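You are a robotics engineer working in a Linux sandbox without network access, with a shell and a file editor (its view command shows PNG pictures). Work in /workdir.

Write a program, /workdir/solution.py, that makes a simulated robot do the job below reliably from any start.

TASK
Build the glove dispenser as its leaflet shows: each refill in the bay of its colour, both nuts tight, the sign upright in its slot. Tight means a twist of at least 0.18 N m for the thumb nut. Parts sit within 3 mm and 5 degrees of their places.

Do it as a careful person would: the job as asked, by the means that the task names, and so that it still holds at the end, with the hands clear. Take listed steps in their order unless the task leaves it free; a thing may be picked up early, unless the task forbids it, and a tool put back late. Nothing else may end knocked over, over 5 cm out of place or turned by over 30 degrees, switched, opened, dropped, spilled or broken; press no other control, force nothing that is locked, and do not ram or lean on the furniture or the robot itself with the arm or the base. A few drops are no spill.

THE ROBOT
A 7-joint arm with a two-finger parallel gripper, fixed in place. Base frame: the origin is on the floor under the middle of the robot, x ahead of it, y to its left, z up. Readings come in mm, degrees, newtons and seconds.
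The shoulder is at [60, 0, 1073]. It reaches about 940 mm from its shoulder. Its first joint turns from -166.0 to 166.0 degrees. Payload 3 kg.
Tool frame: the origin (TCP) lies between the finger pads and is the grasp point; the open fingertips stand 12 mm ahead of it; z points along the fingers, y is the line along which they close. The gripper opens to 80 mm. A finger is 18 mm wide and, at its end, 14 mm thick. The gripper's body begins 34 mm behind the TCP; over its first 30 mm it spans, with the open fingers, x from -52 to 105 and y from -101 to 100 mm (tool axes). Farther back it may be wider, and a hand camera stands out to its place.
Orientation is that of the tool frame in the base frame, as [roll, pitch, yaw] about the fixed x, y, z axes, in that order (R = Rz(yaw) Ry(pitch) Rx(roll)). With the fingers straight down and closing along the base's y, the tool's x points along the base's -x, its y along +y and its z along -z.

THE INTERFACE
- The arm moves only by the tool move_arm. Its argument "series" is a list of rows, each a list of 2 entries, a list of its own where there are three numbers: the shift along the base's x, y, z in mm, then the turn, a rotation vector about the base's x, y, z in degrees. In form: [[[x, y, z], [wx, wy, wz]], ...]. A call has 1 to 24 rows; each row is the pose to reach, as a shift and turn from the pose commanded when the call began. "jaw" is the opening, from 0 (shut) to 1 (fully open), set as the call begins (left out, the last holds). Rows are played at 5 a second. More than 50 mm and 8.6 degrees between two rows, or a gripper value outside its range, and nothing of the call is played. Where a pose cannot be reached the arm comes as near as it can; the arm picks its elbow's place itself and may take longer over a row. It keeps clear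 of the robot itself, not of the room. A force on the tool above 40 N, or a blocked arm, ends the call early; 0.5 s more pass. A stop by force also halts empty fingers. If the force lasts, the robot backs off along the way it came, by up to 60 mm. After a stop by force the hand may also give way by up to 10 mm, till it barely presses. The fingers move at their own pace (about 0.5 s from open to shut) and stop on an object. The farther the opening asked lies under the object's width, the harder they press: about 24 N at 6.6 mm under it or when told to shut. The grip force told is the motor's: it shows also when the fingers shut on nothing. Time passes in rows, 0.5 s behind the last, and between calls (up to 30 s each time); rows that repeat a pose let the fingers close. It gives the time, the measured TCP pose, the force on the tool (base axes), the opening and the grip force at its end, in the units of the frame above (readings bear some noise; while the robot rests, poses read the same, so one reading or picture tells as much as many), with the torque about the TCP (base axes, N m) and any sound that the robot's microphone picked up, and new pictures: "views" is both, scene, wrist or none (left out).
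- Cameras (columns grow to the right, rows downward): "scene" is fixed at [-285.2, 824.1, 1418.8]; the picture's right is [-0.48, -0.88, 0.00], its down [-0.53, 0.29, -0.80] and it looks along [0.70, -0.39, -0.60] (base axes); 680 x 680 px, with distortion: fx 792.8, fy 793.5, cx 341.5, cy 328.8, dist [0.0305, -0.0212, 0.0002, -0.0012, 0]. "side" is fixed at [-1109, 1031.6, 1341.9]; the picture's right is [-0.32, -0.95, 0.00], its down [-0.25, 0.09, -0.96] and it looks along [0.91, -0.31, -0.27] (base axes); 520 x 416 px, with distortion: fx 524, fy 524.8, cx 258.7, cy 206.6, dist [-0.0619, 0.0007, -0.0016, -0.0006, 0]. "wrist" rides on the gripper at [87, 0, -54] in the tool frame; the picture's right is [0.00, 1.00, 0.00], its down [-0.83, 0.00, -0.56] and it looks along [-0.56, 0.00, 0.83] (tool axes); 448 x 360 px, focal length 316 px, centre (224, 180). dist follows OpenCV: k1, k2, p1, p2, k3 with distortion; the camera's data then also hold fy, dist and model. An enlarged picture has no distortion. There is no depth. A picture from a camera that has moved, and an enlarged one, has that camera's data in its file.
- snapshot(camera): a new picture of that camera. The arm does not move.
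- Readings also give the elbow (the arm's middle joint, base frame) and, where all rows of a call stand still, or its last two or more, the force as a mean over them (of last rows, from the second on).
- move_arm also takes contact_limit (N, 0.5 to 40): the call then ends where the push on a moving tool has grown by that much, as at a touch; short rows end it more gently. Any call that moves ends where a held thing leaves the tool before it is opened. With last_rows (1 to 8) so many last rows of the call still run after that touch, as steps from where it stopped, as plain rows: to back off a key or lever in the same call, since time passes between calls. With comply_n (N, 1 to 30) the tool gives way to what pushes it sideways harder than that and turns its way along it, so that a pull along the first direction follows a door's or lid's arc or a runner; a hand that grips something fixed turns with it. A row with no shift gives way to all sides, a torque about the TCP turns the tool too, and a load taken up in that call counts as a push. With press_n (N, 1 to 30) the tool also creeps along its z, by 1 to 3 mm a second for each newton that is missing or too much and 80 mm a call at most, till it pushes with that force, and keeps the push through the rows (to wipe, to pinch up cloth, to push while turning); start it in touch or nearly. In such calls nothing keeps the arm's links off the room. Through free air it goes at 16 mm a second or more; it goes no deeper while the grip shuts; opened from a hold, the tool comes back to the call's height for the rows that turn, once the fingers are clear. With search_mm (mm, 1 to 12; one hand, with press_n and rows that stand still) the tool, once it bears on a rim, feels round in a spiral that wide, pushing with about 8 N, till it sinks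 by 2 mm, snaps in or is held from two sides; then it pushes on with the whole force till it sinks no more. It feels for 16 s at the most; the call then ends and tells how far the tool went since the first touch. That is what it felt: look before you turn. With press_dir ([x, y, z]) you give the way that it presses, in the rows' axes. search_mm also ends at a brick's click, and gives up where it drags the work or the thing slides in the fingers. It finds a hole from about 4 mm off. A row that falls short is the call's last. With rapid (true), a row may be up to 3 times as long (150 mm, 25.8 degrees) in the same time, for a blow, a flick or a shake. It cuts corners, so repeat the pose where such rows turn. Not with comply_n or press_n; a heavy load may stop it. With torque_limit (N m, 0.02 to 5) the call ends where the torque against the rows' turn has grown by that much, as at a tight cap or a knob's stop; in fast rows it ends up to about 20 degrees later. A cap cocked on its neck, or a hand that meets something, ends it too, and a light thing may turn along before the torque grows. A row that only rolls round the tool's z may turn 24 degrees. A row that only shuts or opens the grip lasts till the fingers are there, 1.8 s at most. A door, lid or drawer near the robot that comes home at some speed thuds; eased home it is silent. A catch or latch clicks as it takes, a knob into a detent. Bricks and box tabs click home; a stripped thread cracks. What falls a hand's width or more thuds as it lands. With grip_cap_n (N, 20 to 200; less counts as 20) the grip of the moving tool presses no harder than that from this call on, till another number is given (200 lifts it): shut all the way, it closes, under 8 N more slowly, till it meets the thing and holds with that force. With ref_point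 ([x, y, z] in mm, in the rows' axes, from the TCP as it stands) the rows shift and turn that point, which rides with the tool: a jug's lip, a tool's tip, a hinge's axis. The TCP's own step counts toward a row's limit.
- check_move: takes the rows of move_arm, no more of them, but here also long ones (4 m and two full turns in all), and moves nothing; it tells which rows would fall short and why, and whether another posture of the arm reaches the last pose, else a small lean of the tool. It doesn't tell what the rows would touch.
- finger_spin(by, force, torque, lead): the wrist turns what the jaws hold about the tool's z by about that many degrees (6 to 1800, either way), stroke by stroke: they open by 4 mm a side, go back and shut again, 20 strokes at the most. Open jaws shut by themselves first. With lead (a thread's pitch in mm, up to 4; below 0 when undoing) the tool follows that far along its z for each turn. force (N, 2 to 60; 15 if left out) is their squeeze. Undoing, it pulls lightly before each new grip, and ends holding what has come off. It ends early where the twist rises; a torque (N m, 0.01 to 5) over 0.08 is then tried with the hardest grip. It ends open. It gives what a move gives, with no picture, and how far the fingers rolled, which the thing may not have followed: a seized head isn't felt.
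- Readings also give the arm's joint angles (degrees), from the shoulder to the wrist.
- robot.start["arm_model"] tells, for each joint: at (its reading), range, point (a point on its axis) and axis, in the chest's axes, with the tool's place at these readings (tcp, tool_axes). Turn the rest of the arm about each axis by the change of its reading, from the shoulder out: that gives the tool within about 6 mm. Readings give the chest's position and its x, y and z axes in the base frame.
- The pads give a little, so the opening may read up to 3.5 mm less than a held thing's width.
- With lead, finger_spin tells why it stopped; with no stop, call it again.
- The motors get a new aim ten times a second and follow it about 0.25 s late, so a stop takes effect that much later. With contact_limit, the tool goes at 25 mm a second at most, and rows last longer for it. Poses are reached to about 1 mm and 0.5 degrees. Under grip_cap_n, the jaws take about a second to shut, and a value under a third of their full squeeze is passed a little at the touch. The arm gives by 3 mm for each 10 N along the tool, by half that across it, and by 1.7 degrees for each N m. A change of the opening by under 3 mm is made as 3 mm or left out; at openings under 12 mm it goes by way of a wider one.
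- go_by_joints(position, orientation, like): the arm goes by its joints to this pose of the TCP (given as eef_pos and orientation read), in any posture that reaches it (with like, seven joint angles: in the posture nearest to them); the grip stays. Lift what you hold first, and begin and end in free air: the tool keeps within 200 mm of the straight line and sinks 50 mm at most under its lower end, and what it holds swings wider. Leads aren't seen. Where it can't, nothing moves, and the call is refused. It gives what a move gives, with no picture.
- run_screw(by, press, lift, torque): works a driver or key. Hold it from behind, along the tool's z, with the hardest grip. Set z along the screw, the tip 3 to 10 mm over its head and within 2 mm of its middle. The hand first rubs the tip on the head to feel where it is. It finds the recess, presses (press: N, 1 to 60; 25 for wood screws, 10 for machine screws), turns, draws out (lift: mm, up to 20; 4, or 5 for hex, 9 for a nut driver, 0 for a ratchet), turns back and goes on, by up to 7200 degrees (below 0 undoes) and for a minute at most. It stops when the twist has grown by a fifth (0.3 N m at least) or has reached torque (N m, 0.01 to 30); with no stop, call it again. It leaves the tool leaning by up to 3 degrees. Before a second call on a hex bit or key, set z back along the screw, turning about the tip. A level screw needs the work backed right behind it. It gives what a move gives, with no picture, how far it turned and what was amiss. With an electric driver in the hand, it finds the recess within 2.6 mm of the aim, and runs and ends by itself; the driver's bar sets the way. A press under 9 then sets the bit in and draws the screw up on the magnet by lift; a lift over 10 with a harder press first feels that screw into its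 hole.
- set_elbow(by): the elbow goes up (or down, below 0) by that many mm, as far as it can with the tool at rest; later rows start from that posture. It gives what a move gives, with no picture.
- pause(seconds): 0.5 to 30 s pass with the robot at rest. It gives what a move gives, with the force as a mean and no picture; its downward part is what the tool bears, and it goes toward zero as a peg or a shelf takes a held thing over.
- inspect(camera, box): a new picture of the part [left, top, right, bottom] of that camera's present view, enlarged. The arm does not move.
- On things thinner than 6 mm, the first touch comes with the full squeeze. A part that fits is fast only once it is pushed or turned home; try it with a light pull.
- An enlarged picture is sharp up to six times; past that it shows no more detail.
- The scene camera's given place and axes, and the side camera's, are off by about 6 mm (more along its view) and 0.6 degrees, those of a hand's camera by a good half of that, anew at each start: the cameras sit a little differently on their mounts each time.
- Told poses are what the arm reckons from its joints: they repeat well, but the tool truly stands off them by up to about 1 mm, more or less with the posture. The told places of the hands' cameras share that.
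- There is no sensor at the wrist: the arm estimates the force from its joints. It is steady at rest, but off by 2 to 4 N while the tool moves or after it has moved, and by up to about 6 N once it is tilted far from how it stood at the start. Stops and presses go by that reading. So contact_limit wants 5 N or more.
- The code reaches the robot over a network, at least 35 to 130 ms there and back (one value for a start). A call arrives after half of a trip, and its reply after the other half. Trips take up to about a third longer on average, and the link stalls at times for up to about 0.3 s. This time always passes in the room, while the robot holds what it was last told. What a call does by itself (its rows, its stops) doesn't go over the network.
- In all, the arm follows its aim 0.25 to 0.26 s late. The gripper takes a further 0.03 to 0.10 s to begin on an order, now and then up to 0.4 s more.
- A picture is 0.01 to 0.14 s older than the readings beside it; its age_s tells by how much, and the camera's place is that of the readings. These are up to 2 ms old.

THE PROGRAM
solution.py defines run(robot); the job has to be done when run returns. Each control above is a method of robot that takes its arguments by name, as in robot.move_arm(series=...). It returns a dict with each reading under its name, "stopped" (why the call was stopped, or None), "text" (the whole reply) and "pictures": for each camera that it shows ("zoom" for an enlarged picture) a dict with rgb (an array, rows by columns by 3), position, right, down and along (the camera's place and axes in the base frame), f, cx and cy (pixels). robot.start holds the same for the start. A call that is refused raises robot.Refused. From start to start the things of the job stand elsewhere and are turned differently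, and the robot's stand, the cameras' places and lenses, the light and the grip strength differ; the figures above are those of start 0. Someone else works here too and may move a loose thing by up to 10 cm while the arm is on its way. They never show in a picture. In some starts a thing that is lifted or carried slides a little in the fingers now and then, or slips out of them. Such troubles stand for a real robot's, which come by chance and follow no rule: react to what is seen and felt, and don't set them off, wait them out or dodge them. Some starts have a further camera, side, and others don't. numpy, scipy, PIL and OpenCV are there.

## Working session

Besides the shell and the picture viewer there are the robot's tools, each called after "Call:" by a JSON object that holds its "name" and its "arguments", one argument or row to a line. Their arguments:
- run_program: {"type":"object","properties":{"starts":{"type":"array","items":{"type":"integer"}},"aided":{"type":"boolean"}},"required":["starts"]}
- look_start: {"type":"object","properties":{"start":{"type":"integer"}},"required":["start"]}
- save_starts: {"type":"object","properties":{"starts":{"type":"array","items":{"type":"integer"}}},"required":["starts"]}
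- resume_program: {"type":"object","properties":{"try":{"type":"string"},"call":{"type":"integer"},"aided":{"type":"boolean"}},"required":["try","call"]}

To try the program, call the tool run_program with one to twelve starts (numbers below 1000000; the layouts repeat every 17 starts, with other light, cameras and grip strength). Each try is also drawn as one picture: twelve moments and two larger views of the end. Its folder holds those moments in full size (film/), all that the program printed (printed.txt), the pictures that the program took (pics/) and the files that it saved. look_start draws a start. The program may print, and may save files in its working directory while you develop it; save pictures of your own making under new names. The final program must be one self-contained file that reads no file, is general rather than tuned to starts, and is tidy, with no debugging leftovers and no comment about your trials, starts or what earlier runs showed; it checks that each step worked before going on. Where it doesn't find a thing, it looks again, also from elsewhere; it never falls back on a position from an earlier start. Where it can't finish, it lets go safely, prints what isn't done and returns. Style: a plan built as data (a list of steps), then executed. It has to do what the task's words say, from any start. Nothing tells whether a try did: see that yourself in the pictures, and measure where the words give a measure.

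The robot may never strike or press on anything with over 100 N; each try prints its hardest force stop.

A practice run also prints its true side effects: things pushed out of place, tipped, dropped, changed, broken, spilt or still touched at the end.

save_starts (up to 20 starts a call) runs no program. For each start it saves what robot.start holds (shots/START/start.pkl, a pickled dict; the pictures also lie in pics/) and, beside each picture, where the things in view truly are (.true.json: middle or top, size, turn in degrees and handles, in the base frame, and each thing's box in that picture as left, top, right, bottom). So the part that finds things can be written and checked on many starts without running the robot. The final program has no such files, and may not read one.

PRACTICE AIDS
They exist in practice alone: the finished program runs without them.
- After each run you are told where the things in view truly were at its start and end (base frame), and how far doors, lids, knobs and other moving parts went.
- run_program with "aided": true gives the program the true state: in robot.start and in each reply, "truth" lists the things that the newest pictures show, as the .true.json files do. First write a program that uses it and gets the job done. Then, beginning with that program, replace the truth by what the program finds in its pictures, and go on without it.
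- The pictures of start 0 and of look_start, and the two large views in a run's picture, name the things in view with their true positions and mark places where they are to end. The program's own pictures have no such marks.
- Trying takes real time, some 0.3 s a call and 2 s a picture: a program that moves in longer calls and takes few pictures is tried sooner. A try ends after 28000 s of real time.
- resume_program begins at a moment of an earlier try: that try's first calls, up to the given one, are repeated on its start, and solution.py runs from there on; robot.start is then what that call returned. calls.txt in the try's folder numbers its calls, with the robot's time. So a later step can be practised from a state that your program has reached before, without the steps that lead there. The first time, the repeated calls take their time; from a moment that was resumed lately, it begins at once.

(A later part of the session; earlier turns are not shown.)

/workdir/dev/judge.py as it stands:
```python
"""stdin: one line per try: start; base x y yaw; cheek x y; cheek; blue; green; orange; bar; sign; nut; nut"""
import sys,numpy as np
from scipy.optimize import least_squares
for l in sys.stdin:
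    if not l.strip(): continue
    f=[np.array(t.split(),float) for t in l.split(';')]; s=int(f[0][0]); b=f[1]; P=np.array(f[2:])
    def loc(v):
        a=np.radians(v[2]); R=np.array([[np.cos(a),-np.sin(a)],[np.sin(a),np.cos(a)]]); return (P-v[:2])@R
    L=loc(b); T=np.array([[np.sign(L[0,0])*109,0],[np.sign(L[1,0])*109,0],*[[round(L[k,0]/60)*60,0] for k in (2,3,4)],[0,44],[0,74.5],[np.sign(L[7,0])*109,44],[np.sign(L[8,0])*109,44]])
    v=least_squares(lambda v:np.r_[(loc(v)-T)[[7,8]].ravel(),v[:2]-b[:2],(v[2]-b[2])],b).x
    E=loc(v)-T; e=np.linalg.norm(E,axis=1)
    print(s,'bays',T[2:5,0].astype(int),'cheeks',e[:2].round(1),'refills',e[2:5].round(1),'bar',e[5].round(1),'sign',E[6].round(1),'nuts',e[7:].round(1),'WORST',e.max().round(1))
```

Call:
{"name": "run_program", "arguments": {
  "starts": [186,187,188,189,190,191,192,193,194,195,196,197]
}}

```text
start 186: the program ran to its end; ended at 1137 s after 757 calls; force stops 0; side effects: none; picture: runs/060_start186/film.png
truly, at the start (base frame, mm): dispenser base middle [553.0, 375.0, 774.0], turned -48.0 degrees; side cheek middle [330.0, 586.0, 760.0], turned -47.0 degrees; side cheek middle [384.0, 527.0, 760.0], turned -47.0 degrees; blue glove refill middle [427.0, 711.0, 760.0], turned -47.0 degrees; green glove refill middle [471.0, 662.0, 760.0], turned -47.0 degrees; orange glove refill middle [516.0, 614.0, 760.0], turned -47.0 degrees; keeper bar middle [775.0, 248.0, 729.0], turned 27.0 degrees; gloves sign middle [875.0, 194.0, 791.0], turned 27.0 degrees; thumb nut middle [762.0, 143.0, 731.0], turned -63.0 degrees; thumb nut middle [708.0, 115.0, 731.0], turned -63.0 degrees
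truly, at the end (base frame, mm): dispenser base middle [549.0, 369.0, 774.0], turned -50.0 degrees; side cheek middle [620.0, 285.0, 768.0], turned 130.0 degrees; side cheek middle [479.0, 452.0, 768.0], turned 130.0 degrees; blue glove refill middle [511.0, 414.0, 768.0], turned -50.0 degrees; green glove refill middle [549.0, 370.0, 768.0], turned -50.0 degrees; orange glove refill middle [588.0, 324.0, 768.0], turned -50.0 degrees; keeper bar middle [583.0, 397.0, 810.0], turned 131.0 degrees; gloves sign middle [606.0, 417.0, 799.0], turned 130.0 degrees; thumb nut middle [653.0, 314.0, 822.0], turned -110.0 degrees; thumb nut middle [512.0, 480.0, 822.0], turned -164.0 degrees
truly, parts that move: upper organiser drawer slides from 0 (shut) to 145 (open) mm: 0 at the start, 0 to 0 on the way, 0 at the end; lower organiser drawer slides from 0 (shut) to 145 (open) mm: 0 at the start, 0 to 0 on the way, 0 at the end
The dispenser is built.

start 187: the program ran to its end; ended at 1127 s after 723 calls; force stops 0; side effects: none; picture: runs/060_start187/film.png
truly, at the start (base frame, mm): dispenser base middle [435.0, 480.0, 774.0], turned -47.0 degrees; side cheek middle [195.0, 643.0, 760.0], turned -41.0 degrees; side cheek middle [255.0, 591.0, 760.0], turned -41.0 degrees; blue glove refill middle [277.0, 778.0, 760.0], turned -41.0 degrees; green glove refill middle [327.0, 735.0, 760.0], turned -41.0 degrees; orange glove refill middle [377.0, 692.0, 760.0], turned -41.0 degrees; keeper bar middle [622.0, 351.0, 729.0], turned 37.0 degrees; gloves sign middle [730.0, 315.0, 791.0], turned 37.0 degrees; thumb nut middle [626.0, 245.0, 731.0], turned -53.0 degrees; thumb nut middle [578.0, 209.0, 731.0], turned -53.0 degrees; refill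 tray middle [276.0, 676.0, 725.0], turned -41.0 degrees; dispenser fittings tray middle [651.0, 313.0, 729.0], turned -53.0 degrees
truly, at the end (base frame, mm): dispenser base middle [436.0, 477.0, 774.0], turned -48.0 degrees; side cheek middle [363.0, 559.0, 768.0], turned 131.0 degrees; side cheek middle [509.0, 396.0, 768.0], turned 132.0 degrees; blue glove refill middle [396.0, 522.0, 768.0], turned -48.0 degrees; green glove refill middle [436.0, 477.0, 768.0], turned -48.0 degrees; orange glove refill middle [475.0, 433.0, 768.0], turned -48.0 degrees; keeper bar middle [468.0, 506.0, 810.0], turned 132.0 degrees; gloves sign middle [491.0, 527.0, 800.0], turned 132.0 degrees; thumb nut middle [541.0, 425.0, 822.0], turned -102.0 degrees; thumb nut middle [396.0, 588.0, 822.0], turned 88.0 degrees; refill tray middle [276.0, 676.0, 725.0], turned -41.0 degrees; dispenser fittings tray middle [651.0, 313.0, 729.0], turned -53.0 degrees
truly, parts that move: upper organiser drawer slides from 0 (shut) to 145 (open) mm: 0 at the start, 0 to 0 on the way, 0 at the end; lower organiser drawer slides from 0 (shut) to 145 (open) mm: 0 at the start, 0 to 0 on the way, 0 at the end
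The dispenser is built.

start 188: the program ran to its end; ended at 1132 s after 755 calls; force stops 0; side effects: none; picture: runs/060_start188/film.png
truly, at the start (base frame, mm): dispenser base middle [266.0, 627.0, 774.0], turned 45.0 degrees; side cheek middle [-45.0, 710.0, 760.0], turned -47.0 degrees; side cheek middle [9.0, 651.0, 760.0], turned -47.0 degrees; blue glove refill middle [52.0, 834.0, 760.0], turned -47.0 degrees; green glove refill middle [96.0, 786.0, 760.0], turned -47.0 degrees; orange glove refill middle [141.0, 737.0, 760.0], turned -47.0 degrees; keeper bar middle [423.0, 500.0, 729.0], turned 39.0 degrees; gloves sign middle [532.0, 469.0, 791.0], turned 39.0 degrees; thumb nut middle [432.0, 394.0, 731.0], turned -51.0 degrees; thumb nut middle [385.0, 356.0, 731.0], turned -51.0 degrees; dispenser fittings tray middle [453.0, 463.0, 729.0], turned -51.0 degrees
truly, at the end (base frame, mm): dispenser base middle [266.0, 627.0, 774.0], turned 44.0 degrees; side cheek middle [188.0, 550.0, 768.0], turned 44.0 degrees; side cheek middle [345.0, 703.0, 768.0], turned 44.0 degrees; blue glove refill middle [224.0, 585.0, 768.0], turned 44.0 degrees; green glove refill middle [267.0, 627.0, 768.0], turned 44.0 degrees; orange glove refill middle [310.0, 669.0, 768.0], turned 44.0 degrees; keeper bar middle [235.0, 659.0, 810.0], turned -136.0 degrees; gloves sign middle [214.0, 681.0, 800.0], turned 44.0 degrees; thumb nut middle [314.0, 734.0, 822.0], turned 86.0 degrees; thumb nut middle [157.0, 582.0, 822.0], turned 138.0 degrees; dispenser fittings tray middle [453.0, 463.0, 729.0], turned -51.0 degrees
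truly, parts that move: upper organiser drawer slides from 0 (shut) to 145 (open) mm: 0 at the start, 0 to 0 on the way, 0 at the end; lower organiser drawer slides from 0 (shut) to 145 (open) mm: 0 at the start, 0 to 0 on the way, 0 at the end
The dispenser is built.

start 189: the program ran to its end; ended at 1084 s after 707 calls; force stops 0; side effects: none; picture: runs/060_start189/film.png
truly, at the start (base frame, mm): dispenser base middle [422.0, 446.0, 774.0], turned -46.0 degrees; side cheek middle [206.0, 652.0, 760.0], turned -46.0 degrees; side cheek middle [261.0, 594.0, 760.0], turned -46.0 degrees; blue glove refill middle [300.0, 779.0, 760.0], turned -46.0 degrees; green glove refill middle [346.0, 732.0, 760.0], turned -46.0 degrees; orange glove refill middle [391.0, 685.0, 760.0], turned -46.0 degrees; keeper bar middle [624.0, 339.0, 729.0], turned 54.0 degrees; gloves sign middle [737.0, 338.0, 791.0], turned 54.0 degrees; thumb nut middle [660.0, 239.0, 731.0], turned -36.0 degrees; thumb nut middle [625.0, 191.0, 731.0], turned -36.0 degrees; dispenser fittings tray middle [663.0, 311.0, 729.0], turned -36.0 degrees
truly, at the end (base frame, mm): dispenser base middle [423.0, 446.0, 774.0], turned -45.0 degrees; side cheek middle [346.0, 524.0, 768.0], turned 134.0 degrees; side cheek middle [500.0, 369.0, 768.0], turned 135.0 degrees; blue glove refill middle [381.0, 489.0, 768.0], turned -45.0 degrees; green glove refill middle [423.0, 446.0, 768.0], turned -45.0 degrees; orange glove refill middle [465.0, 403.0, 768.0], turned -45.0 degrees; keeper bar middle [454.0, 477.0, 810.0], turned 135.0 degrees; gloves sign middle [476.0, 498.0, 800.0], turned 135.0 degrees; thumb nut middle [531.0, 400.0, 822.0], turned -83.0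 degrees; thumb nut middle [377.0, 554.0, 822.0], turned -132.0 degrees; dispenser fittings tray middle [663.0, 311.0, 729.0], turned -36.0 degrees
truly, parts that move: upper organiser drawer slides from 0 (shut) to 145 (open) mm: 0 at the start, 0 to 0 on the way, 0 at the end; lower organiser drawer slides from 0 (shut) to 145 (open) mm: 0 at the start, 0 to 0 on the way, 0 at the end
The dispenser is built.

start 190: the program ran to its end; ended at 1395 s after 844 calls; force stops 0; side effects: none; picture: runs/060_start190/film.png
truly, at the start (base frame, mm): dispenser base middle [435.0, 538.0, 774.0], turned 65.0 degrees; side cheek middle [122.0, 624.0, 760.0], turned -43.0 degrees; side cheek middle [181.0, 569.0, 760.0], turned -43.0 degrees; blue glove refill middle [211.0, 755.0, 760.0], turned -43.0 degrees; green glove refill middle [259.0, 709.0, 760.0], turned -43.0 degrees; orange glove refill middle [307.0, 664.0, 760.0], turned -43.0 degrees; keeper bar middle [599.0, 355.0, 729.0], turned 39.0 degrees; gloves sign middle [708.0, 324.0, 791.0], turned 39.0 degrees; thumb nut middle [609.0, 249.0, 731.0], turned -51.0 degrees; thumb nut middle [562.0, 211.0, 731.0], turned -51.0 degrees; dispenser fittings tray middle [630.0, 318.0, 729.0], turned -51.0 degrees
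truly, at the end (base frame, mm): dispenser base middle [434.0, 537.0, 774.0], turned 65.0 degrees; side cheek middle [389.0, 438.0, 768.0], turned -115.0 degrees; side cheek middle [480.0, 636.0, 768.0], turned -115.0 degrees; blue glove refill middle [410.0, 483.0, 768.0], turned 65.0 degrees; green glove refill middle [435.0, 538.0, 768.0], turned 65.0 degrees; orange glove refill middle [460.0, 592.0, 768.0], turned 65.0 degrees; keeper bar middle [394.0, 556.0, 810.0], turned 65.0 degrees; gloves sign middle [367.0, 569.0, 799.0], turned 65.0 degrees; thumb nut middle [440.0, 654.0, 822.0], turned -11.0 degrees; thumb nut middle [349.0, 456.0, 822.0], turned -86.0 degrees; dispenser fittings tray middle [630.0, 318.0, 729.0], turned -51.0 degrees
truly, parts that move: upper organiser drawer slides from 0 (shut) to 145 (open) mm: 0 at the start, 0 to 0 on the way, 0 at the end; lower organiser drawer slides from 0 (shut) to 145 (open) mm: 0 at the start, 0 to 0 on the way, 0 at the end
The dispenser is built.

start 191: the program ran to its end; ended at 1189 s after 768 calls; force stops 0; side effects: none; picture: runs/060_start191/film.png
truly, at the start (base frame, mm): dispenser base middle [468.0, 520.0, 774.0], turned -138.0 degrees; side cheek middle [150.0, 600.0, 760.0], turned -51.0 degrees; side cheek middle [200.0, 538.0, 760.0], turned -51.0 degrees; blue glove refill middle [256.0, 718.0, 760.0], turned -51.0 degrees; green glove refill middle [297.0, 666.0, 760.0], turned -51.0 degrees; orange glove refill middle [339.0, 614.0, 760.0], turned -51.0 degrees; keeper bar middle [611.0, 338.0, 729.0], turned 35.0 degrees; gloves sign middle [718.0, 300.0, 791.0], turned 35.0 degrees; thumb nut middle [613.0, 232.0, 731.0], turned -55.0 degrees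; thumb nut middle [564.0, 197.0, 731.0], turned -55.0 degrees; refill tray middle [236.0, 617.0, 725.0], turned -51.0 degrees
truly, at the end (base frame, mm): dispenser base middle [469.0, 519.0, 774.0], turned -138.0 degrees; side cheek middle [549.0, 592.0, 768.0], turned 41.0 degrees; side cheek middle [387.0, 446.0, 768.0], turned 43.0 degrees; blue glove refill middle [514.0, 559.0, 768.0], turned 42.0 degrees; green glove refill middle [469.0, 519.0, 768.0], turned 42.0 degrees; orange glove refill middle [425.0, 479.0, 768.0], turned 42.0 degrees; keeper bar middle [498.0, 487.0, 810.0], turned 42.0 degrees; gloves sign middle [519.0, 464.0, 800.0], turned 42.0 degrees; thumb nut middle [417.0, 414.0, 822.0], turned 69.0 degrees; thumb nut middle [579.0, 559.0, 822.0], turned -49.0 degrees; refill tray middle [236.0, 617.0, 725.0], turned -51.0 degrees
truly, parts that move: upper organiser drawer slides from 0 (shut) to 145 (open) mm: 0 at the start, 0 to 0 on the way, 0 at the end; lower organiser drawer slides from 0 (shut) to 145 (open) mm: 0 at the start, 0 to 0 on the way, 0 at the end
The dispenser is built.

start 192: the program ran to its end; ended at 1088 s after 729 calls; force stops 0; side effects: none; picture: runs/060_start192/film.png
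truly, at the start (base frame, mm): dispenser base middle [494.0, 514.0, 774.0], turned -124.0 degrees; side cheek middle [167.0, 625.0, 760.0], turned -46.0 degrees; side cheek middle [223.0, 567.0, 760.0], turned -46.0 degrees; blue glove refill middle [261.0, 752.0, 760.0], turned -46.0 degrees; green glove refill middle [307.0, 704.0, 760.0], turned -46.0 degrees; orange glove refill middle [353.0, 657.0, 760.0], turned -46.0 degrees; keeper bar middle [658.0, 348.0, 729.0], turned 39.0 degrees; gloves sign middle [767.0, 317.0, 791.0], turned 39.0 degrees; thumb nut middle [667.0, 242.0, 731.0], turned -51.0 degrees; thumb nut middle [620.0, 204.0, 731.0], turned -51.0 degrees
truly, at the end (base frame, mm): dispenser base middle [495.0, 513.0, 774.0], turned -124.0 degrees; side cheek middle [557.0, 603.0, 768.0], turned 56.0 degrees; side cheek middle [434.0, 424.0, 768.0], turned 56.0 degrees; blue glove refill middle [529.0, 563.0, 768.0], turned 56.0 degrees; green glove refill middle [495.0, 514.0, 768.0], turned 56.0 degrees; orange glove refill middle [462.0, 464.0, 768.0], turned 56.0 degrees; keeper bar middle [531.0, 489.0, 810.0], turned 56.0 degrees; gloves sign middle [556.0, 472.0, 799.0], turned 56.0 degrees; thumb nut middle [470.0, 399.0, 822.0], turned 95.0 degrees; thumb nut middle [593.0, 579.0, 822.0], turned 102.0 degrees
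truly, parts that move: upper organiser drawer slides from 0 (shut) to 145 (open) mm: 0 at the start, 0 to 0 on the way, 0 at the end; lower organiser drawer slides from 0 (shut) to 145 (open) mm: 0 at the start, 0 to 0 on the way, 0 at the end
The dispenser is built.

start 193: the program ran to its end; ended at 1230 s after 793 calls; force stops 0; side effects: none; picture: runs/060_start193/film.png
truly, at the start (base frame, mm): dispenser base middle [469.0, 513.0, 774.0], turned -49.0 degrees; side cheek middle [177.0, 633.0, 760.0], turned -43.0 degrees; side cheek middle [236.0, 579.0, 760.0], turned -43.0 degrees; blue glove refill middle [265.0, 765.0, 760.0], turned -43.0 degrees; green glove refill middle [313.0, 720.0, 760.0], turned -43.0 degrees; orange glove refill middle [361.0, 675.0, 760.0], turned -43.0 degrees; keeper bar middle [635.0, 340.0, 729.0], turned 42.0 degrees; gloves sign middle [746.0, 314.0, 791.0], turned 42.0 degrees; thumb nut middle [649.0, 234.0, 731.0], turned -48.0 degrees; thumb nut middle [604.0, 194.0, 731.0], turned -48.0 degrees; refill tray middle [260.0, 663.0, 725.0], turned -43.0 degrees
truly, at the end (base frame, mm): dispenser base middle [469.0, 511.0, 774.0], turned -49.0 degrees; side cheek middle [397.0, 594.0, 768.0], turned 131.0 degrees; side cheek middle [541.0, 429.0, 768.0], turned -49.0 degrees; blue glove refill middle [430.0, 556.0, 768.0], turned 131.0 degrees; green glove refill middle [468.0, 511.0, 768.0], turned -49.0 degrees; orange glove refill middle [508.0, 466.0, 768.0], turned -49.0 degrees; keeper bar middle [502.0, 540.0, 810.0], turned 131.0 degrees; gloves sign middle [525.0, 560.0, 799.0], turned 131.0 degrees; thumb nut middle [573.0, 457.0, 822.0], turned -81.0 degrees; thumb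 nut middle [430.0, 622.0, 822.0], turned 91.0 degrees; refill tray middle [260.0, 663.0, 725.0], turned -43.0 degrees
truly, parts that move: upper organiser drawer slides from 0 (shut) to 145 (open) mm: 0 at the start, 0 to 0 on the way, 0 at the end; lower organiser drawer slides from 0 (shut) to 145 (open) mm: 0 at the start, 0 to 0 on the way, 0 at the end
The dispenser is built.

start 194: the program ran to its end; ended at 1078 s after 687 calls; force stops 1, the hardest at 40 N; side effects: none; picture: runs/060_start194/film.png
truly, at the start (base frame, mm): dispenser base middle [522.0, 491.0, 774.0], turned 40.0 degrees; side cheek middle [239.0, 629.0, 760.0], turned -44.0 degrees; side cheek middle [297.0, 573.0, 760.0], turned -44.0 degrees; blue glove refill middle [329.0, 759.0, 760.0], turned -44.0 degrees; green glove refill middle [376.0, 713.0, 760.0], turned -44.0 degrees; orange glove refill middle [424.0, 667.0, 760.0], turned -44.0 degrees; keeper bar middle [658.0, 315.0, 729.0], turned 59.0 degrees; gloves sign middle [771.0, 322.0, 791.0], turned 59.0 degrees; thumb nut middle [701.0, 218.0, 731.0], turned -31.0 degrees; thumb nut middle [670.0, 167.0, 731.0], turned -31.0 degrees
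truly, at the end (base frame, mm): dispenser base middle [522.0, 491.0, 774.0], turned 40.0 degrees; side cheek middle [438.0, 422.0, 768.0], turned 40.0 degrees; side cheek middle [606.0, 560.0, 768.0], turned 40.0 degrees; blue glove refill middle [477.0, 453.0, 768.0], turned 40.0 degrees; green glove refill middle [522.0, 491.0, 768.0], turned 40.0 degrees; orange glove refill middle [568.0, 530.0, 768.0], turned 40.0 degrees; keeper bar middle [493.0, 525.0, 810.0], turned 40.0 degrees; gloves sign middle [474.0, 548.0, 799.0], turned 40.0 degrees; thumb nut middle [577.0, 595.0, 822.0], turned 178.0 degrees; thumb nut middle [410.0, 455.0, 822.0], turned 167.0 degrees
truly, parts that move: upper organiser drawer slides from 0 (shut) to 145 (open) mm: 0 at the start, 0 to 0 on the way, 0 at the end; lower organiser drawer slides from 0 (shut) to 145 (open) mm: 0 at the start, 0 to 0 on the way, 0 at the end
The dispenser is built.

start 195: the program ran to its end; ended at 1136 s after 698 calls; force stops 0; side effects: none; picture: runs/060_start195/film.png
truly, at the start (base frame, mm): dispenser base middle [476.0, 438.0, 774.0], turned 29.0 degrees; side cheek middle [282.0, 650.0, 760.0], turned -47.0 degrees; side cheek middle [337.0, 591.0, 760.0], turned -47.0 degrees; blue glove refill middle [378.0, 776.0, 760.0], turned -47.0 degrees; green glove refill middle [423.0, 728.0, 760.0], turned -47.0 degrees; orange glove refill middle [468.0, 680.0, 760.0], turned -47.0 degrees; keeper bar middle [652.0, 264.0, 729.0], turned 41.0 degrees; gloves sign middle [762.0, 237.0, 791.0], turned 41.0 degrees; thumb nut middle [665.0, 158.0, 731.0], turned -49.0 degrees; thumb nut middle [620.0, 119.0, 731.0], turned -49.0 degrees
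truly, at the end (base frame, mm): dispenser base middle [476.0, 437.0, 774.0], turned 30.0 degrees; side cheek middle [382.0, 383.0, 768.0], turned 30.0 degrees; side cheek middle [571.0, 491.0, 768.0], turned 29.0 degrees; blue glove refill middle [424.0, 407.0, 768.0], turned 30.0 degrees; green glove refill middle [477.0, 437.0, 768.0], turned 30.0 degrees; orange glove refill middle [529.0, 467.0, 768.0], turned 30.0 degrees; keeper bar middle [455.0, 475.0, 810.0], turned -150.0 degrees; gloves sign middle [439.0, 502.0, 799.0], turned 30.0 degrees; thumb nut middle [549.0, 529.0, 822.0], turned -98.0 degrees; thumb nut middle [360.0, 421.0, 822.0], turned 116.0 degrees
truly, parts that move: upper organiser drawer slides from 0 (shut) to 145 (open) mm: 0 at the start, 0 to 0 on the way, 0 at the end; lower organiser drawer slides from 0 (shut) to 145 (open) mm: 0 at the start, 0 to 0 on the way, 0 at the end
The dispenser is built.

start 196: the program ran to its end; ended at 1120 s after 742 calls; force stops 0; side effects: none; picture: runs/060_start196/film.png
truly, at the start (base frame, mm): dispenser base middle [338.0, 371.0, 774.0], turned 73.0 degrees; side cheek middle [91.0, 542.0, 760.0], turned -46.0 degrees; side cheek middle [147.0, 484.0, 760.0], turned -46.0 degrees; blue glove refill middle [185.0, 669.0, 760.0], turned -46.0 degrees; green glove refill middle [231.0, 622.0, 760.0], turned -46.0 degrees; orange glove refill middle [277.0, 575.0, 760.0], turned -46.0 degrees; keeper bar middle [515.0, 208.0, 729.0], turned 40.0 degrees; gloves sign middle [625.0, 178.0, 791.0], turned 40.0 degrees; thumb nut middle [526.0, 102.0, 731.0], turned -50.0 degrees; thumb nut middle [480.0, 63.0, 731.0], turned -50.0 degrees; refill tray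 middle [175.0, 567.0, 725.0], turned -46.0 degrees
truly, at the end (base frame, mm): dispenser base middle [337.0, 369.0, 774.0], turned 73.0 degrees; side cheek middle [305.0, 265.0, 768.0], turned -108.0 degrees; side cheek middle [369.0, 474.0, 768.0], turned -107.0 degrees; blue glove refill middle [319.0, 313.0, 768.0], turned -108.0 degrees; green glove refill middle [337.0, 369.0, 768.0], turned -107.0 degrees; orange glove refill middle [356.0, 427.0, 768.0], turned -107.0 degrees; keeper bar middle [295.0, 382.0, 810.0], turned 73.0 degrees; gloves sign middle [266.0, 392.0, 800.0], turned 73.0 degrees; thumb nut middle [328.0, 486.0, 822.0], turned -167.0 degrees; thumb nut middle [263.0, 278.0, 822.0], turned -92.0 degrees; refill tray middle [175.0, 567.0, 725.0], turned -46.0 degrees
truly, parts that move: upper organiser drawer slides from 0 (shut) to 145 (open) mm: 0 at the start, 0 to 0 on the way, 0 at the end; lower organiser drawer slides from 0 (shut) to 145 (open) mm: 0 at the start, 0 to 0 on the way, 0 at the end
The dispenser is built.

start 197: the program ran to its end; ended at 1153 s after 764 calls; force stops 0; side effects: none; picture: runs/060_start197/film.png
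truly, at the start (base frame, mm): dispenser base middle [382.0, 492.0, 774.0], turned -157.0 degrees; side cheek middle [96.0, 637.0, 760.0], turned -47.0 degrees; side cheek middle [150.0, 578.0, 760.0], turned -47.0 degrees; blue glove refill middle [192.0, 762.0, 760.0], turned -47.0 degrees; green glove refill middle [237.0, 714.0, 760.0], turned -47.0 degrees; orange glove refill middle [282.0, 665.0, 760.0], turned -47.0 degrees; keeper bar middle [528.0, 294.0, 729.0], turned 28.0 degrees; gloves sign middle [628.0, 242.0, 791.0], turned 28.0 degrees; thumb nut middle [515.0, 189.0, 731.0], turned -62.0 degrees; thumb nut middle [462.0, 161.0, 731.0], turned -62.0 degrees; refill tray middle [180.0, 660.0, 725.0], turned -47.0 degrees
truly, at the end (base frame, mm): dispenser base middle [384.0, 493.0, 774.0], turned -157.0 degrees; side cheek middle [285.0, 450.0, 768.0], turned 23.0 degrees; side cheek middle [485.0, 536.0, 768.0], turned 23.0 degrees; blue glove refill middle [440.0, 516.0, 768.0], turned 23.0 degrees; green glove refill middle [385.0, 493.0, 768.0], turned 23.0 degrees; orange glove refill middle [329.0, 469.0, 768.0], turned 24.0 degrees; keeper bar middle [401.0, 453.0, 810.0], turned 23.0 degrees; gloves sign middle [414.0, 425.0, 799.0], turned -157.0 degrees; thumb nut middle [302.0, 409.0, 822.0], turned 44.0 degrees; thumb nut middle [502.0, 496.0, 822.0], turned -76.0 degrees; refill tray middle [180.0, 660.0, 725.0], turned -47.0 degrees
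truly, parts that move: upper organiser drawer slides from 0 (shut) to 145 (open) mm: 0 at the start, 0 to 0 on the way, 0 at the end; lower organiser drawer slides from 0 (shut) to 145 (open) mm: 0 at the start, 0 to 0 on the way, 0 at the end
The dispenser is built.
```

```bash
cd /workdir && md5sum solution.py && python dev/judge.py <<'E'
186;549 369 -50;620 285;479 452;511 414;549 370;588 324;583 397;606 417;653 314;512 480
187;436 477 -48;363 559;509 396;396 522;436 477;475 433;468 506;491 527;541 425;396 588
188;266 627 44;188 550;345 703;224 585;267 627;310 669;235 659;214 681;314 734;157 582
189;423 446 -45;346 524;500 369;381 489;423 446;465 403;454 477;476 498;531 400;377 554
190;434 537 65;389 438;480 636;410 483;435 538;460 592;394 556;367 569;440 654;349 456
191;469 519 -138;549 592;387 446;514 559;469 519;425 479;498 487;519 464;417 414;579 559
192;495 513 -124;557 603;434 424;529 563;495 514;462 464;531 489;556 472;470 399;593 579
193;469 511 -49;397 594;541 429;430 556;468 511;508 466;502 540;525 560;573 457;430 622
194;522 491 40;438 422;606 560;477 453;522 491;568 530;493 525;474 548;577 595;410 455
195;476 437 30;382 383;571 491;424 407;477 437;529 467;455 475;439 502;549 529;360 421
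196;337 369 73;305 265;369 474;319 313;337 369;356 427;295 382;266 392;328 486;263 278
197;384 493 -157;285 450;485 536;440 516;385 493;329 469;401 453;414 425;302 409;502 496
E
ls runs/060_start190 runs/060_start190/film; head -3 runs/060_start190/calls.txt; ls runs/060_start190/pics | head -5; cat runs/060_start190/pics/$(ls runs/060_start190/pics | grep json | sed -n 10p) | head -c 600
```

```text
f7bf96b26704dd739b5295769c3754c2  solution.py
186 bays [-60   0  60] cheeks [0.8 0.5] refills [1.  1.3 1.1] bar 0.5 sign [0.  0.2] nuts [0.  0.3] WORST 1.3
187 bays [-60   0  60] cheeks [0.5 0.7] refills [0.2 0.3 0.9] bar 0.7 sign [-0.5 -0.1] nuts [0.2 0.2] WORST 0.9
188 bays [-60   0  60] cheeks [0.8 0.8] refills [1.  1.  1.1] bar 0.9 sign [0.4 0.8] nuts [0.2 0.4] WORST 1.1
189 bays [-60   0  60] cheeks [1.  0.1] refills [0.8 0.1 0.6] bar 0.1 sign [ 0.7 -0.1] nuts [0.1 0.1] WORST 1.0
190 bays [-60   0  60] cheeks [0.4 0.3] refills [1.1 1.4 1. ] bar 0.9 sign [1.2 0.1] nuts [0.2 0.3] WORST 1.4
191 bays [-60   0  60] cheeks [1.  0.7] refills [0.6 0.3 0.9] bar 0.6 sign [-0.6  0.1] nuts [0.3 0.3] WORST 1.0
192 bays [-60   0  60] cheeks [0.8 0.6] refills [0.2 0.5 0.7] bar 0.5 sign [ 0.  -0.8] nuts [0.4 0.2] WORST 0.8
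193 bays [-60   0  60] cheeks [0.9 1.2] refills [0.8 0.6 0.6] bar 0.5 sign [-0.2  0.4] nuts [0.3 0.3] WORST 1.2
194 bays [-60   0  60] cheeks [0.9 1.4] refills [1.2 0.2 0.3] bar 0.6 sign [-0.2 -0.2] nuts [0.1 0.1] WORST 1.4
195 bays [-60   0  60] cheeks [0.5 0.2] refills [0.2 0.8 0.8] bar 0.6 sign [0.  0.5] nuts [0.2 0.2] WORST 0.8
196 bays [-60   0  60] cheeks [0.2 1.3] refills [1.4 0.3 1.1] bar 0.3 sign [0.8 0.5] nuts [0.2 0.1] WORST 1.4
197 bays [-60   0  60] cheeks [0.8 0.8] refills [1.  0.7 0.3] bar 1.0 sign [-0.2 -0.4] nuts [0.2 0.2] WORST 1.0
runs/060_start190:
calls.txt
film
film.png
pics
printed.txt
solution.py

runs/060_start190/film:
00_0s.png
01_29s.png
02_85s.png
03_124s.png
04_199s.png
05_340s.png
06_472s.png
07_729s.png
08_855s.png
09_1005s.png
10_1241s.png
11_1395s.png
1 1.0 s move_arm
2 1.1 s snapshot
3 4.2 s move_arm
000_scene.json
000_scene.png
000_side.json
000_side.png
000_wrist.json
{"position": [516.1, 602.9, 1017.4], "right": [0.6389, -0.7693, 0.0065], "down": [-0.7274, -0.6015, 0.3303], "along": [-0.2501, -0.2157, -0.9439], "f": 316.1, "cx": 224.0, "cy": 180.0, "age_s": 0.022}
```

View /workdir/runs/060_start190/film.png

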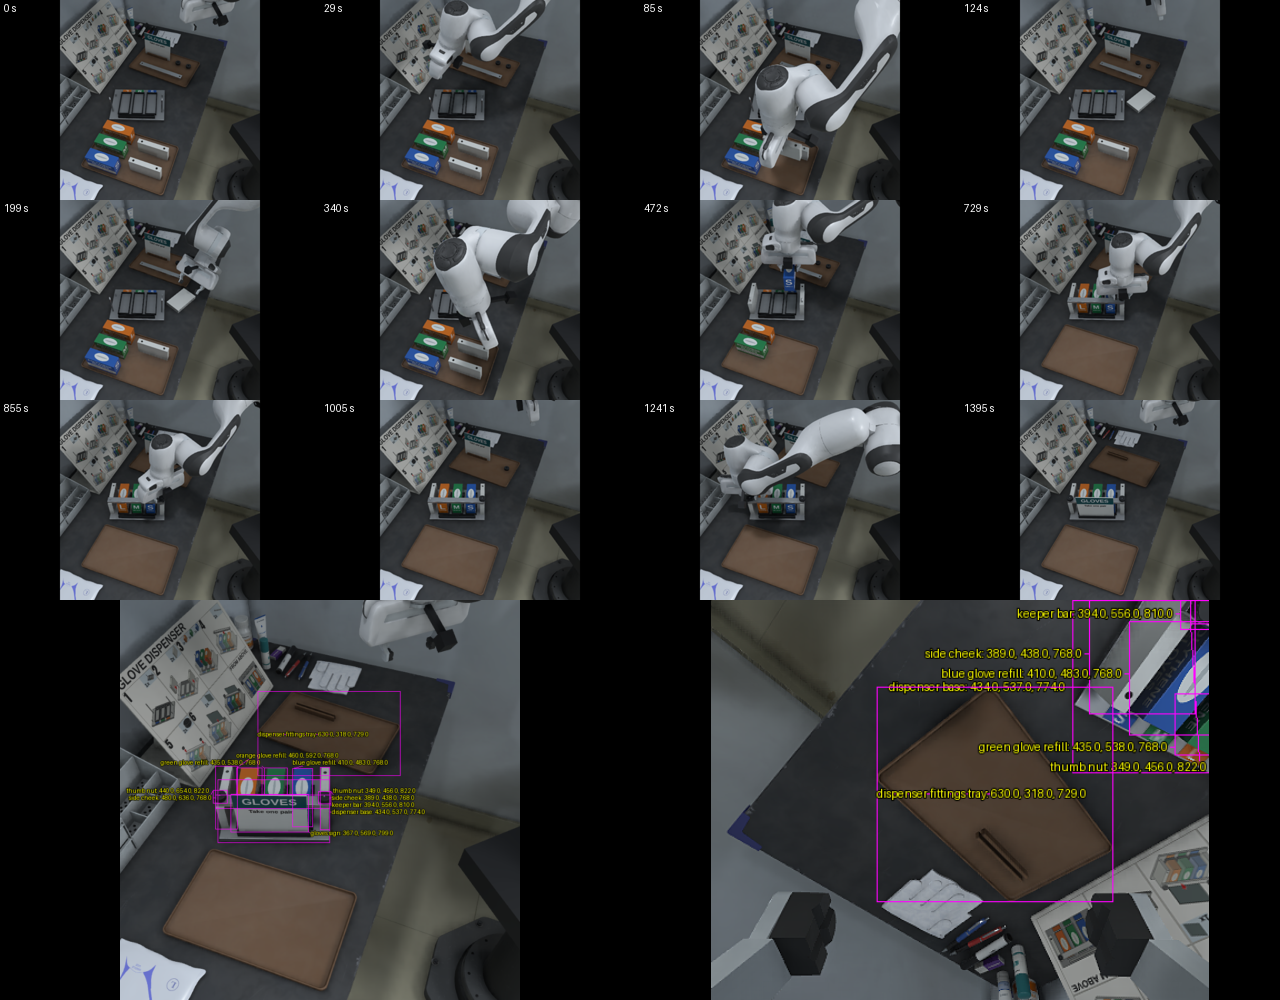

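```bash
cd /workdir; md5sum solution.py; ls runs | tail -15; ls runs/060_start186; for d in runs/060_start*; do echo "== $d"; cat $d/printed.txt | tail -8; wc -l $d/calls.txt; done; head -30 runs/060_start186/calls.txt
```

```text
f7bf96b26704dd739b5295769c3754c2  solution.py
057_start184
058_start184
059_start184
060_start186
060_start187
060_start188
060_start189
060_start190
060_start191
060_start192
060_start193
060_start194
060_start195
060_start196
060_start197
calls.txt
film
film.png
pics
printed.txt
solution.py
== runs/060_start186
The dispenser is built.
757 runs/060_start186/calls.txt
== runs/060_start187
The dispenser is built.
723 runs/060_start187/calls.txt
== runs/060_start188
The dispenser is built.
755 runs/060_start188/calls.txt
== runs/060_start189
The dispenser is built.
707 runs/060_start189/calls.txt
== runs/060_start190
The dispenser is built.
844 runs/060_start190/calls.txt
== runs/060_start191
The dispenser is built.
768 runs/060_start191/calls.txt
== runs/060_start192
The dispenser is built.
729 runs/060_start192/calls.txt
== runs/060_start193
The dispenser is built.
793 runs/060_start193/calls.txt
== runs/060_start194
The dispenser is built.
687 runs/060_start194/calls.txt
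== runs/060_start195
The dispenser is built.
698 runs/060_start195/calls.txt
== runs/060_start196
The dispenser is built.
742 runs/060_start196/calls.txt
== runs/060_start197
The dispenser is built.
764 runs/060_start197/calls.txt
1 1.0 s move_arm
2 1.0 s snapshot
3 4.7 s move_arm
4 5.8 s pause
5 6.8 s pause
6 6.9 s snapshot
7 11.6 s move_arm
8 12.7 s pause
9 12.7 s snapshot
10 15.6 s move_arm
11 16.6 s pause
12 16.7 s snapshot
13 20.5 s move_arm
14 21.5 s pause
15 21.6 s snapshot
16 25.7 s move_arm
17 26.8 s pause
18 26.8 s snapshot
19 29.4 s pause
20 29.4 s snapshot
21 29.5 s inspect
22 29.6 s inspect
23 34.4 s move_arm
24 35.4 s pause
25 35.5 s snapshot
26 42.3 s move_arm
27 43.4 s pause
28 43.4 s snapshot
29 45.3 s inspect
30 45.4 s inspect
```

```bash
cd /workdir; for d in runs/060_start*; do echo "== $d"; awk '{$1="";$2="";$3=""; print}' $d/calls.txt | sort | uniq -c | tr '\n' ';'; echo; done; ls runs/060_start186/pics | head -10; ls runs/060_start186/pics | wc -l; cat runs/060_start186/pics/$(ls runs/060_start186/pics | grep json | sed -n 8p); echo; grep -n "^def \|^class \|    def " solution.py | head -200
```

```text
== runs/060_start186
     48    inspect;    490    move_arm;    126    pause;     93    snapshot;
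== runs/060_start187
     54    inspect;    460    move_arm;    119    pause;     90    snapshot;
== runs/060_start188
     62    inspect;    466    move_arm;    133    pause;     94    snapshot;
== runs/060_start189
     57    inspect;    448    move_arm;    115    pause;     87    snapshot;
== runs/060_start190
      2    check_move;      1    go_by_joints;     57    inspect;    527    move_arm;    148    pause;    109    snapshot;
== runs/060_start191
     48    inspect;    507    move_arm;    123    pause;     90    snapshot;
== runs/060_start192
     51    inspect;    455    move_arm;    131    pause;     92    snapshot;
== runs/060_start193
     55    inspect;    525    move_arm;    123    pause;     90    snapshot;
== runs/060_start194
     46    inspect;    453    move_arm;    108    pause;     80    snapshot;
== runs/060_start195
     47    inspect;    446    move_arm;    117    pause;     88    snapshot;
== runs/060_start196
     49    inspect;    494    move_arm;    112    pause;     87    snapshot;
== runs/060_start197
     55    inspect;    491    move_arm;    128    pause;     90    snapshot;
000_scene.json
000_scene.png
000_side.json
000_side.png
000_wrist.json
000_wrist.png
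002_scene.json
002_scene.png
007_wrist.json
007_wrist.png
288
{"position": [614.2, 258.4, 1015.3], "right": [-0.8885, -0.4588, -0.0024], "down": [-0.4137, 0.7986, 0.4372], "along": [-0.1987, 0.3894, -0.8994], "f": 316.1, "cx": 224.0, "cy": 180.0, "age_s": 0.082}
18:class Trouble(Exception):
22:class BadGrip(Trouble):
26:class BaseMoved(Trouble):
32:def first(entry):
36:def shift(x=0.0, y=0.0, z=0.0):
42:def turn(axis, angle):
48:def from_twist(twist):
53:def to_twist(pose):
57:def inverse(pose):
64:def carry(pose, points):
68:def unit(vectors):
72:def wrap(angle):
76:def bearing(vector):
80:def difference(pose, goal):
85:def apart(pose, other):
91:def raised(pose, height):
95:def spun(pose, angle):
100:def at_height(pose, height):
104:def placed(boxes, pose):
109:def lowest(boxes):
113:def highest(boxes):
117:def tilt_of(pose):
121:def level(pose):
128:def hand_pose(position, heading, pitch=0.0):
133:def backed_off(tool, distance):
138:def heading_of(tool):
157:class Shape:
160:    def __init__(self, half=NONE, step=2.5):
169:    def curve(self, points, tangents, face, other, dark=NONE, rim=False):
174:    def line(self, start, end, face, other, dark=NONE, rim=False):
179:    def ring(self, middle, radii, up, slopes=(0, 0), dark=0):
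188:    def sides(self, middle, half_x, half_y):
194:    def block(self, middle, half, outline=True):
204:    def fence(self, middle, inner, outer, height):
216:    def paint(self, colour, face, xs, ys, zs):
219:    def add(self, other, pose):
226:    def samples(self):
231:    def edges_from(self, eye):
252:def base_shape(colours):
270:def drilled_shape(half, hole_y, colour):
283:def refill_shape(colour):
297:def nut_shape():
309:def sign_shape():
327:def finger_shape(gap):
337:def finger_boxes(gap):
343:def body_boxes():
358:class Picture:
361:    def __init__(self, data, mount=np.eye(4), fingers=()):
373:    def eye(self):
376:    def project(self, points):
382:    def ray(self, pixel):
385:    def shows(self, points, boxes=()):
398:    def read(self, layer, pixels):
403:    def colour(self, name):
422:def ramp(values, low, high):
426:def boxes_of(shape, pose):
436:class Fit:
444:    def score(self):
448:class Matches:
451:    def __init__(self, picture, shape, pose, boxes, radius, doubt=np.eye(6) * 9):
476:    def search(self, pixels, along, darker):
490:    def sensitivity(self, pose):
499:    def equations(self, pose):
508:def colour_agreement(picture, shape, pose, boxes):
519:def fit_shape(pictures, shape, guess, slack, boxes=(), radii=RADII, axes=np.eye(3)):
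541:def best_fit(pictures, shape, guesses, slack, boxes, enough, radii=RADII, axes=np.eye(3)):
553:def near(pose, step):
560:def colour_patches(picture, colour, bridge):
572:def label_rows(picture):
588:class TopView:
591:    def __init__(self, picture, middle, half, cell):
597:    def layer(self, height, name):
614:    def scores(self, terms, angle, margin):
629:def search_terms(shape, rest, cell):
648:def search_picture(picture, shape, rests, middle, reach, period, count):
672:def rows_of(steps):
681:class Arm:
684:    def __init__(self, robot):
696:    def note(self, reply):
705:    def ask(self, control, **arguments):
711:    def rest(self):
720:    def azimuth(self, point):
723:    def posture(self, tool):
730:    def strain(self, tool):
736:    def path(self, start, goal, step, swing):
756:    def reaches(self, goals):
764:    def play(self, steps, **options):
768:    def move(self, goal, step=40.0, swing=7.5, **options):
779:    def settle(self, goal, point):
785:    def creep(self, error, enough):
799:    def nudge(self, step):
803:    def slide(self, distance, step, up=Z, **options):
808:    def unwind(self):
815:    def wound_up(self):
819:    def unwind_shoulder(self):
827:    def set_jaws(self, gap):
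834:def clearance(boxes, others):
861:class Kind:
875:    def width(self):
879:    def foot(self):
883:    def flips(self):
887:    def across(self, grip):
891:    def opening(self, grip):
894:    def resting(self, pose, height):
897:    def attitudes(self):
906:    def turning_holds(self, depths):
914:    def snags(self):
923:    def corner(self, grip):
940:def places(colours):
953:class Part:
963:    def slope(self):
967:    def fallen(self):
972:    def stance(self):
978:    def forget(self):
981:    def boxes(self):
995:class Bench:
998:    def __init__(self, arm, start):
1007:    def table(self):
1011:    def held(self):
1014:    def safe_height(self, tool):
1020:    def boxes(self, without=None, base=True, fitted=True):
1026:    def stray(self, pose):
1032:    def picture(self, data):
1035:    def snap(self):
1041:    def zoom(self, whole, points, margin):
1049:    def closely(self, kind, whole, pose):
1053:    def travel(self, goal):
1068:    def view_pose(self, target, side, distance, tilt):
1075:    def side_of(self, target):
1079:    def look_at(self, target, side, distance, tilt):
1091:    def around(self, point, swing, radius):
1097:    def assembly(self, colours):
1105:    def place_base(self, pose):
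1111:    def spot_base(self, picture):
1126:    def find_base(self):
1139:    def follow_base(self):
1150:    def calibrate(self):
1169:    def solve_mount(self, sightings):
1174:        def residuals(values):
1186:    def refit_base(self, pictures, in_front=()):
1194:    def refine_base(self, close_up):
1203:    def look_twice(self, target, side, distance, in_front=()):
1213:    def pose_at_seat(self, part, seat, pictures):
1222:    def sits(self, kind, pose, seat):
1228:    def book(self, part, seat):
1231:    def check_seat(self, part, seat):
1246:    def check_all(self):
1259:    def see_loose(self, part):
1273:    def accept(self, part, fits, support, colour):
1280:    def spot_part(self, part, picture, middle, reach):
1297:    def spot_fallen(self, part, side):
1321:    def missing(self):
1324:    def confirm(self, part, side):
1332:    def scan(self, target, side, distance):
1347:    def survey(self):
1379:class Grasp:
1387:class Builder:
1390:    def __init__(self, robot):
1399:    def risk(self, tool, gap, obstacles):
1406:    def seat_risk(self, kind, seat, grip, obstacles):
1411:    def setbacks(self, tool):
1415:    def plan_grasp(self, part, seat):
1443:    def surround(self, part, seat):
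1464:    def come_down(self, tool, distance, kind):
1473:    def take(self, part, grasp):
1485:    def holds(self, kind, grip):
1491:    def turning_costs(self, part, poses, holds, limit=UNFIT):
1506:    def plan_turn(self, part, away):
1535:    def stand_up(self, part, away=None):
1549:    def topple(self, part):
1570:    def plan_pull(self, part, top):
1588:    def drag(self, part):
1607:    def leave(self, part):
1613:    def right(self, part):
1619:    def make_room(self, part, loose):
1625:    def choose(self, kind, seat):
1645:    def see_load(self, pictures):
1663:    def over_seat(self, height):
1667:    def off_seat(self):
1671:    def entry_point(self, kind, seat, grip):
1675:    def viewing_pose(self, kind, seat, grip, height):
1685:    def sight(self, height, go):
1703:    def gauge(self):
1712:    def line_up(self):
1720:    def hover(self, goal, point):
1727:    def lower(self, push):
1734:    def set_in(self):
1741:    def tip_in(self):
1747:        def tipped(across, along, height, tilt=3.0):
1762:    def feel_round(self):
1765:    def straighten(self, height):
1775:    def insert(self):
1805:    def open_round(self, kind, width):
1815:    def let_go(self):
1823:    def set_down(self, pose):
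1834:    def is_over(self, pose, seat):
1837:    def fell_home(self, part, seat):
1843:    def fit(self, place):
1864:    def steady(self, place):
1887:    def follow_nut(self, nut, home):
```

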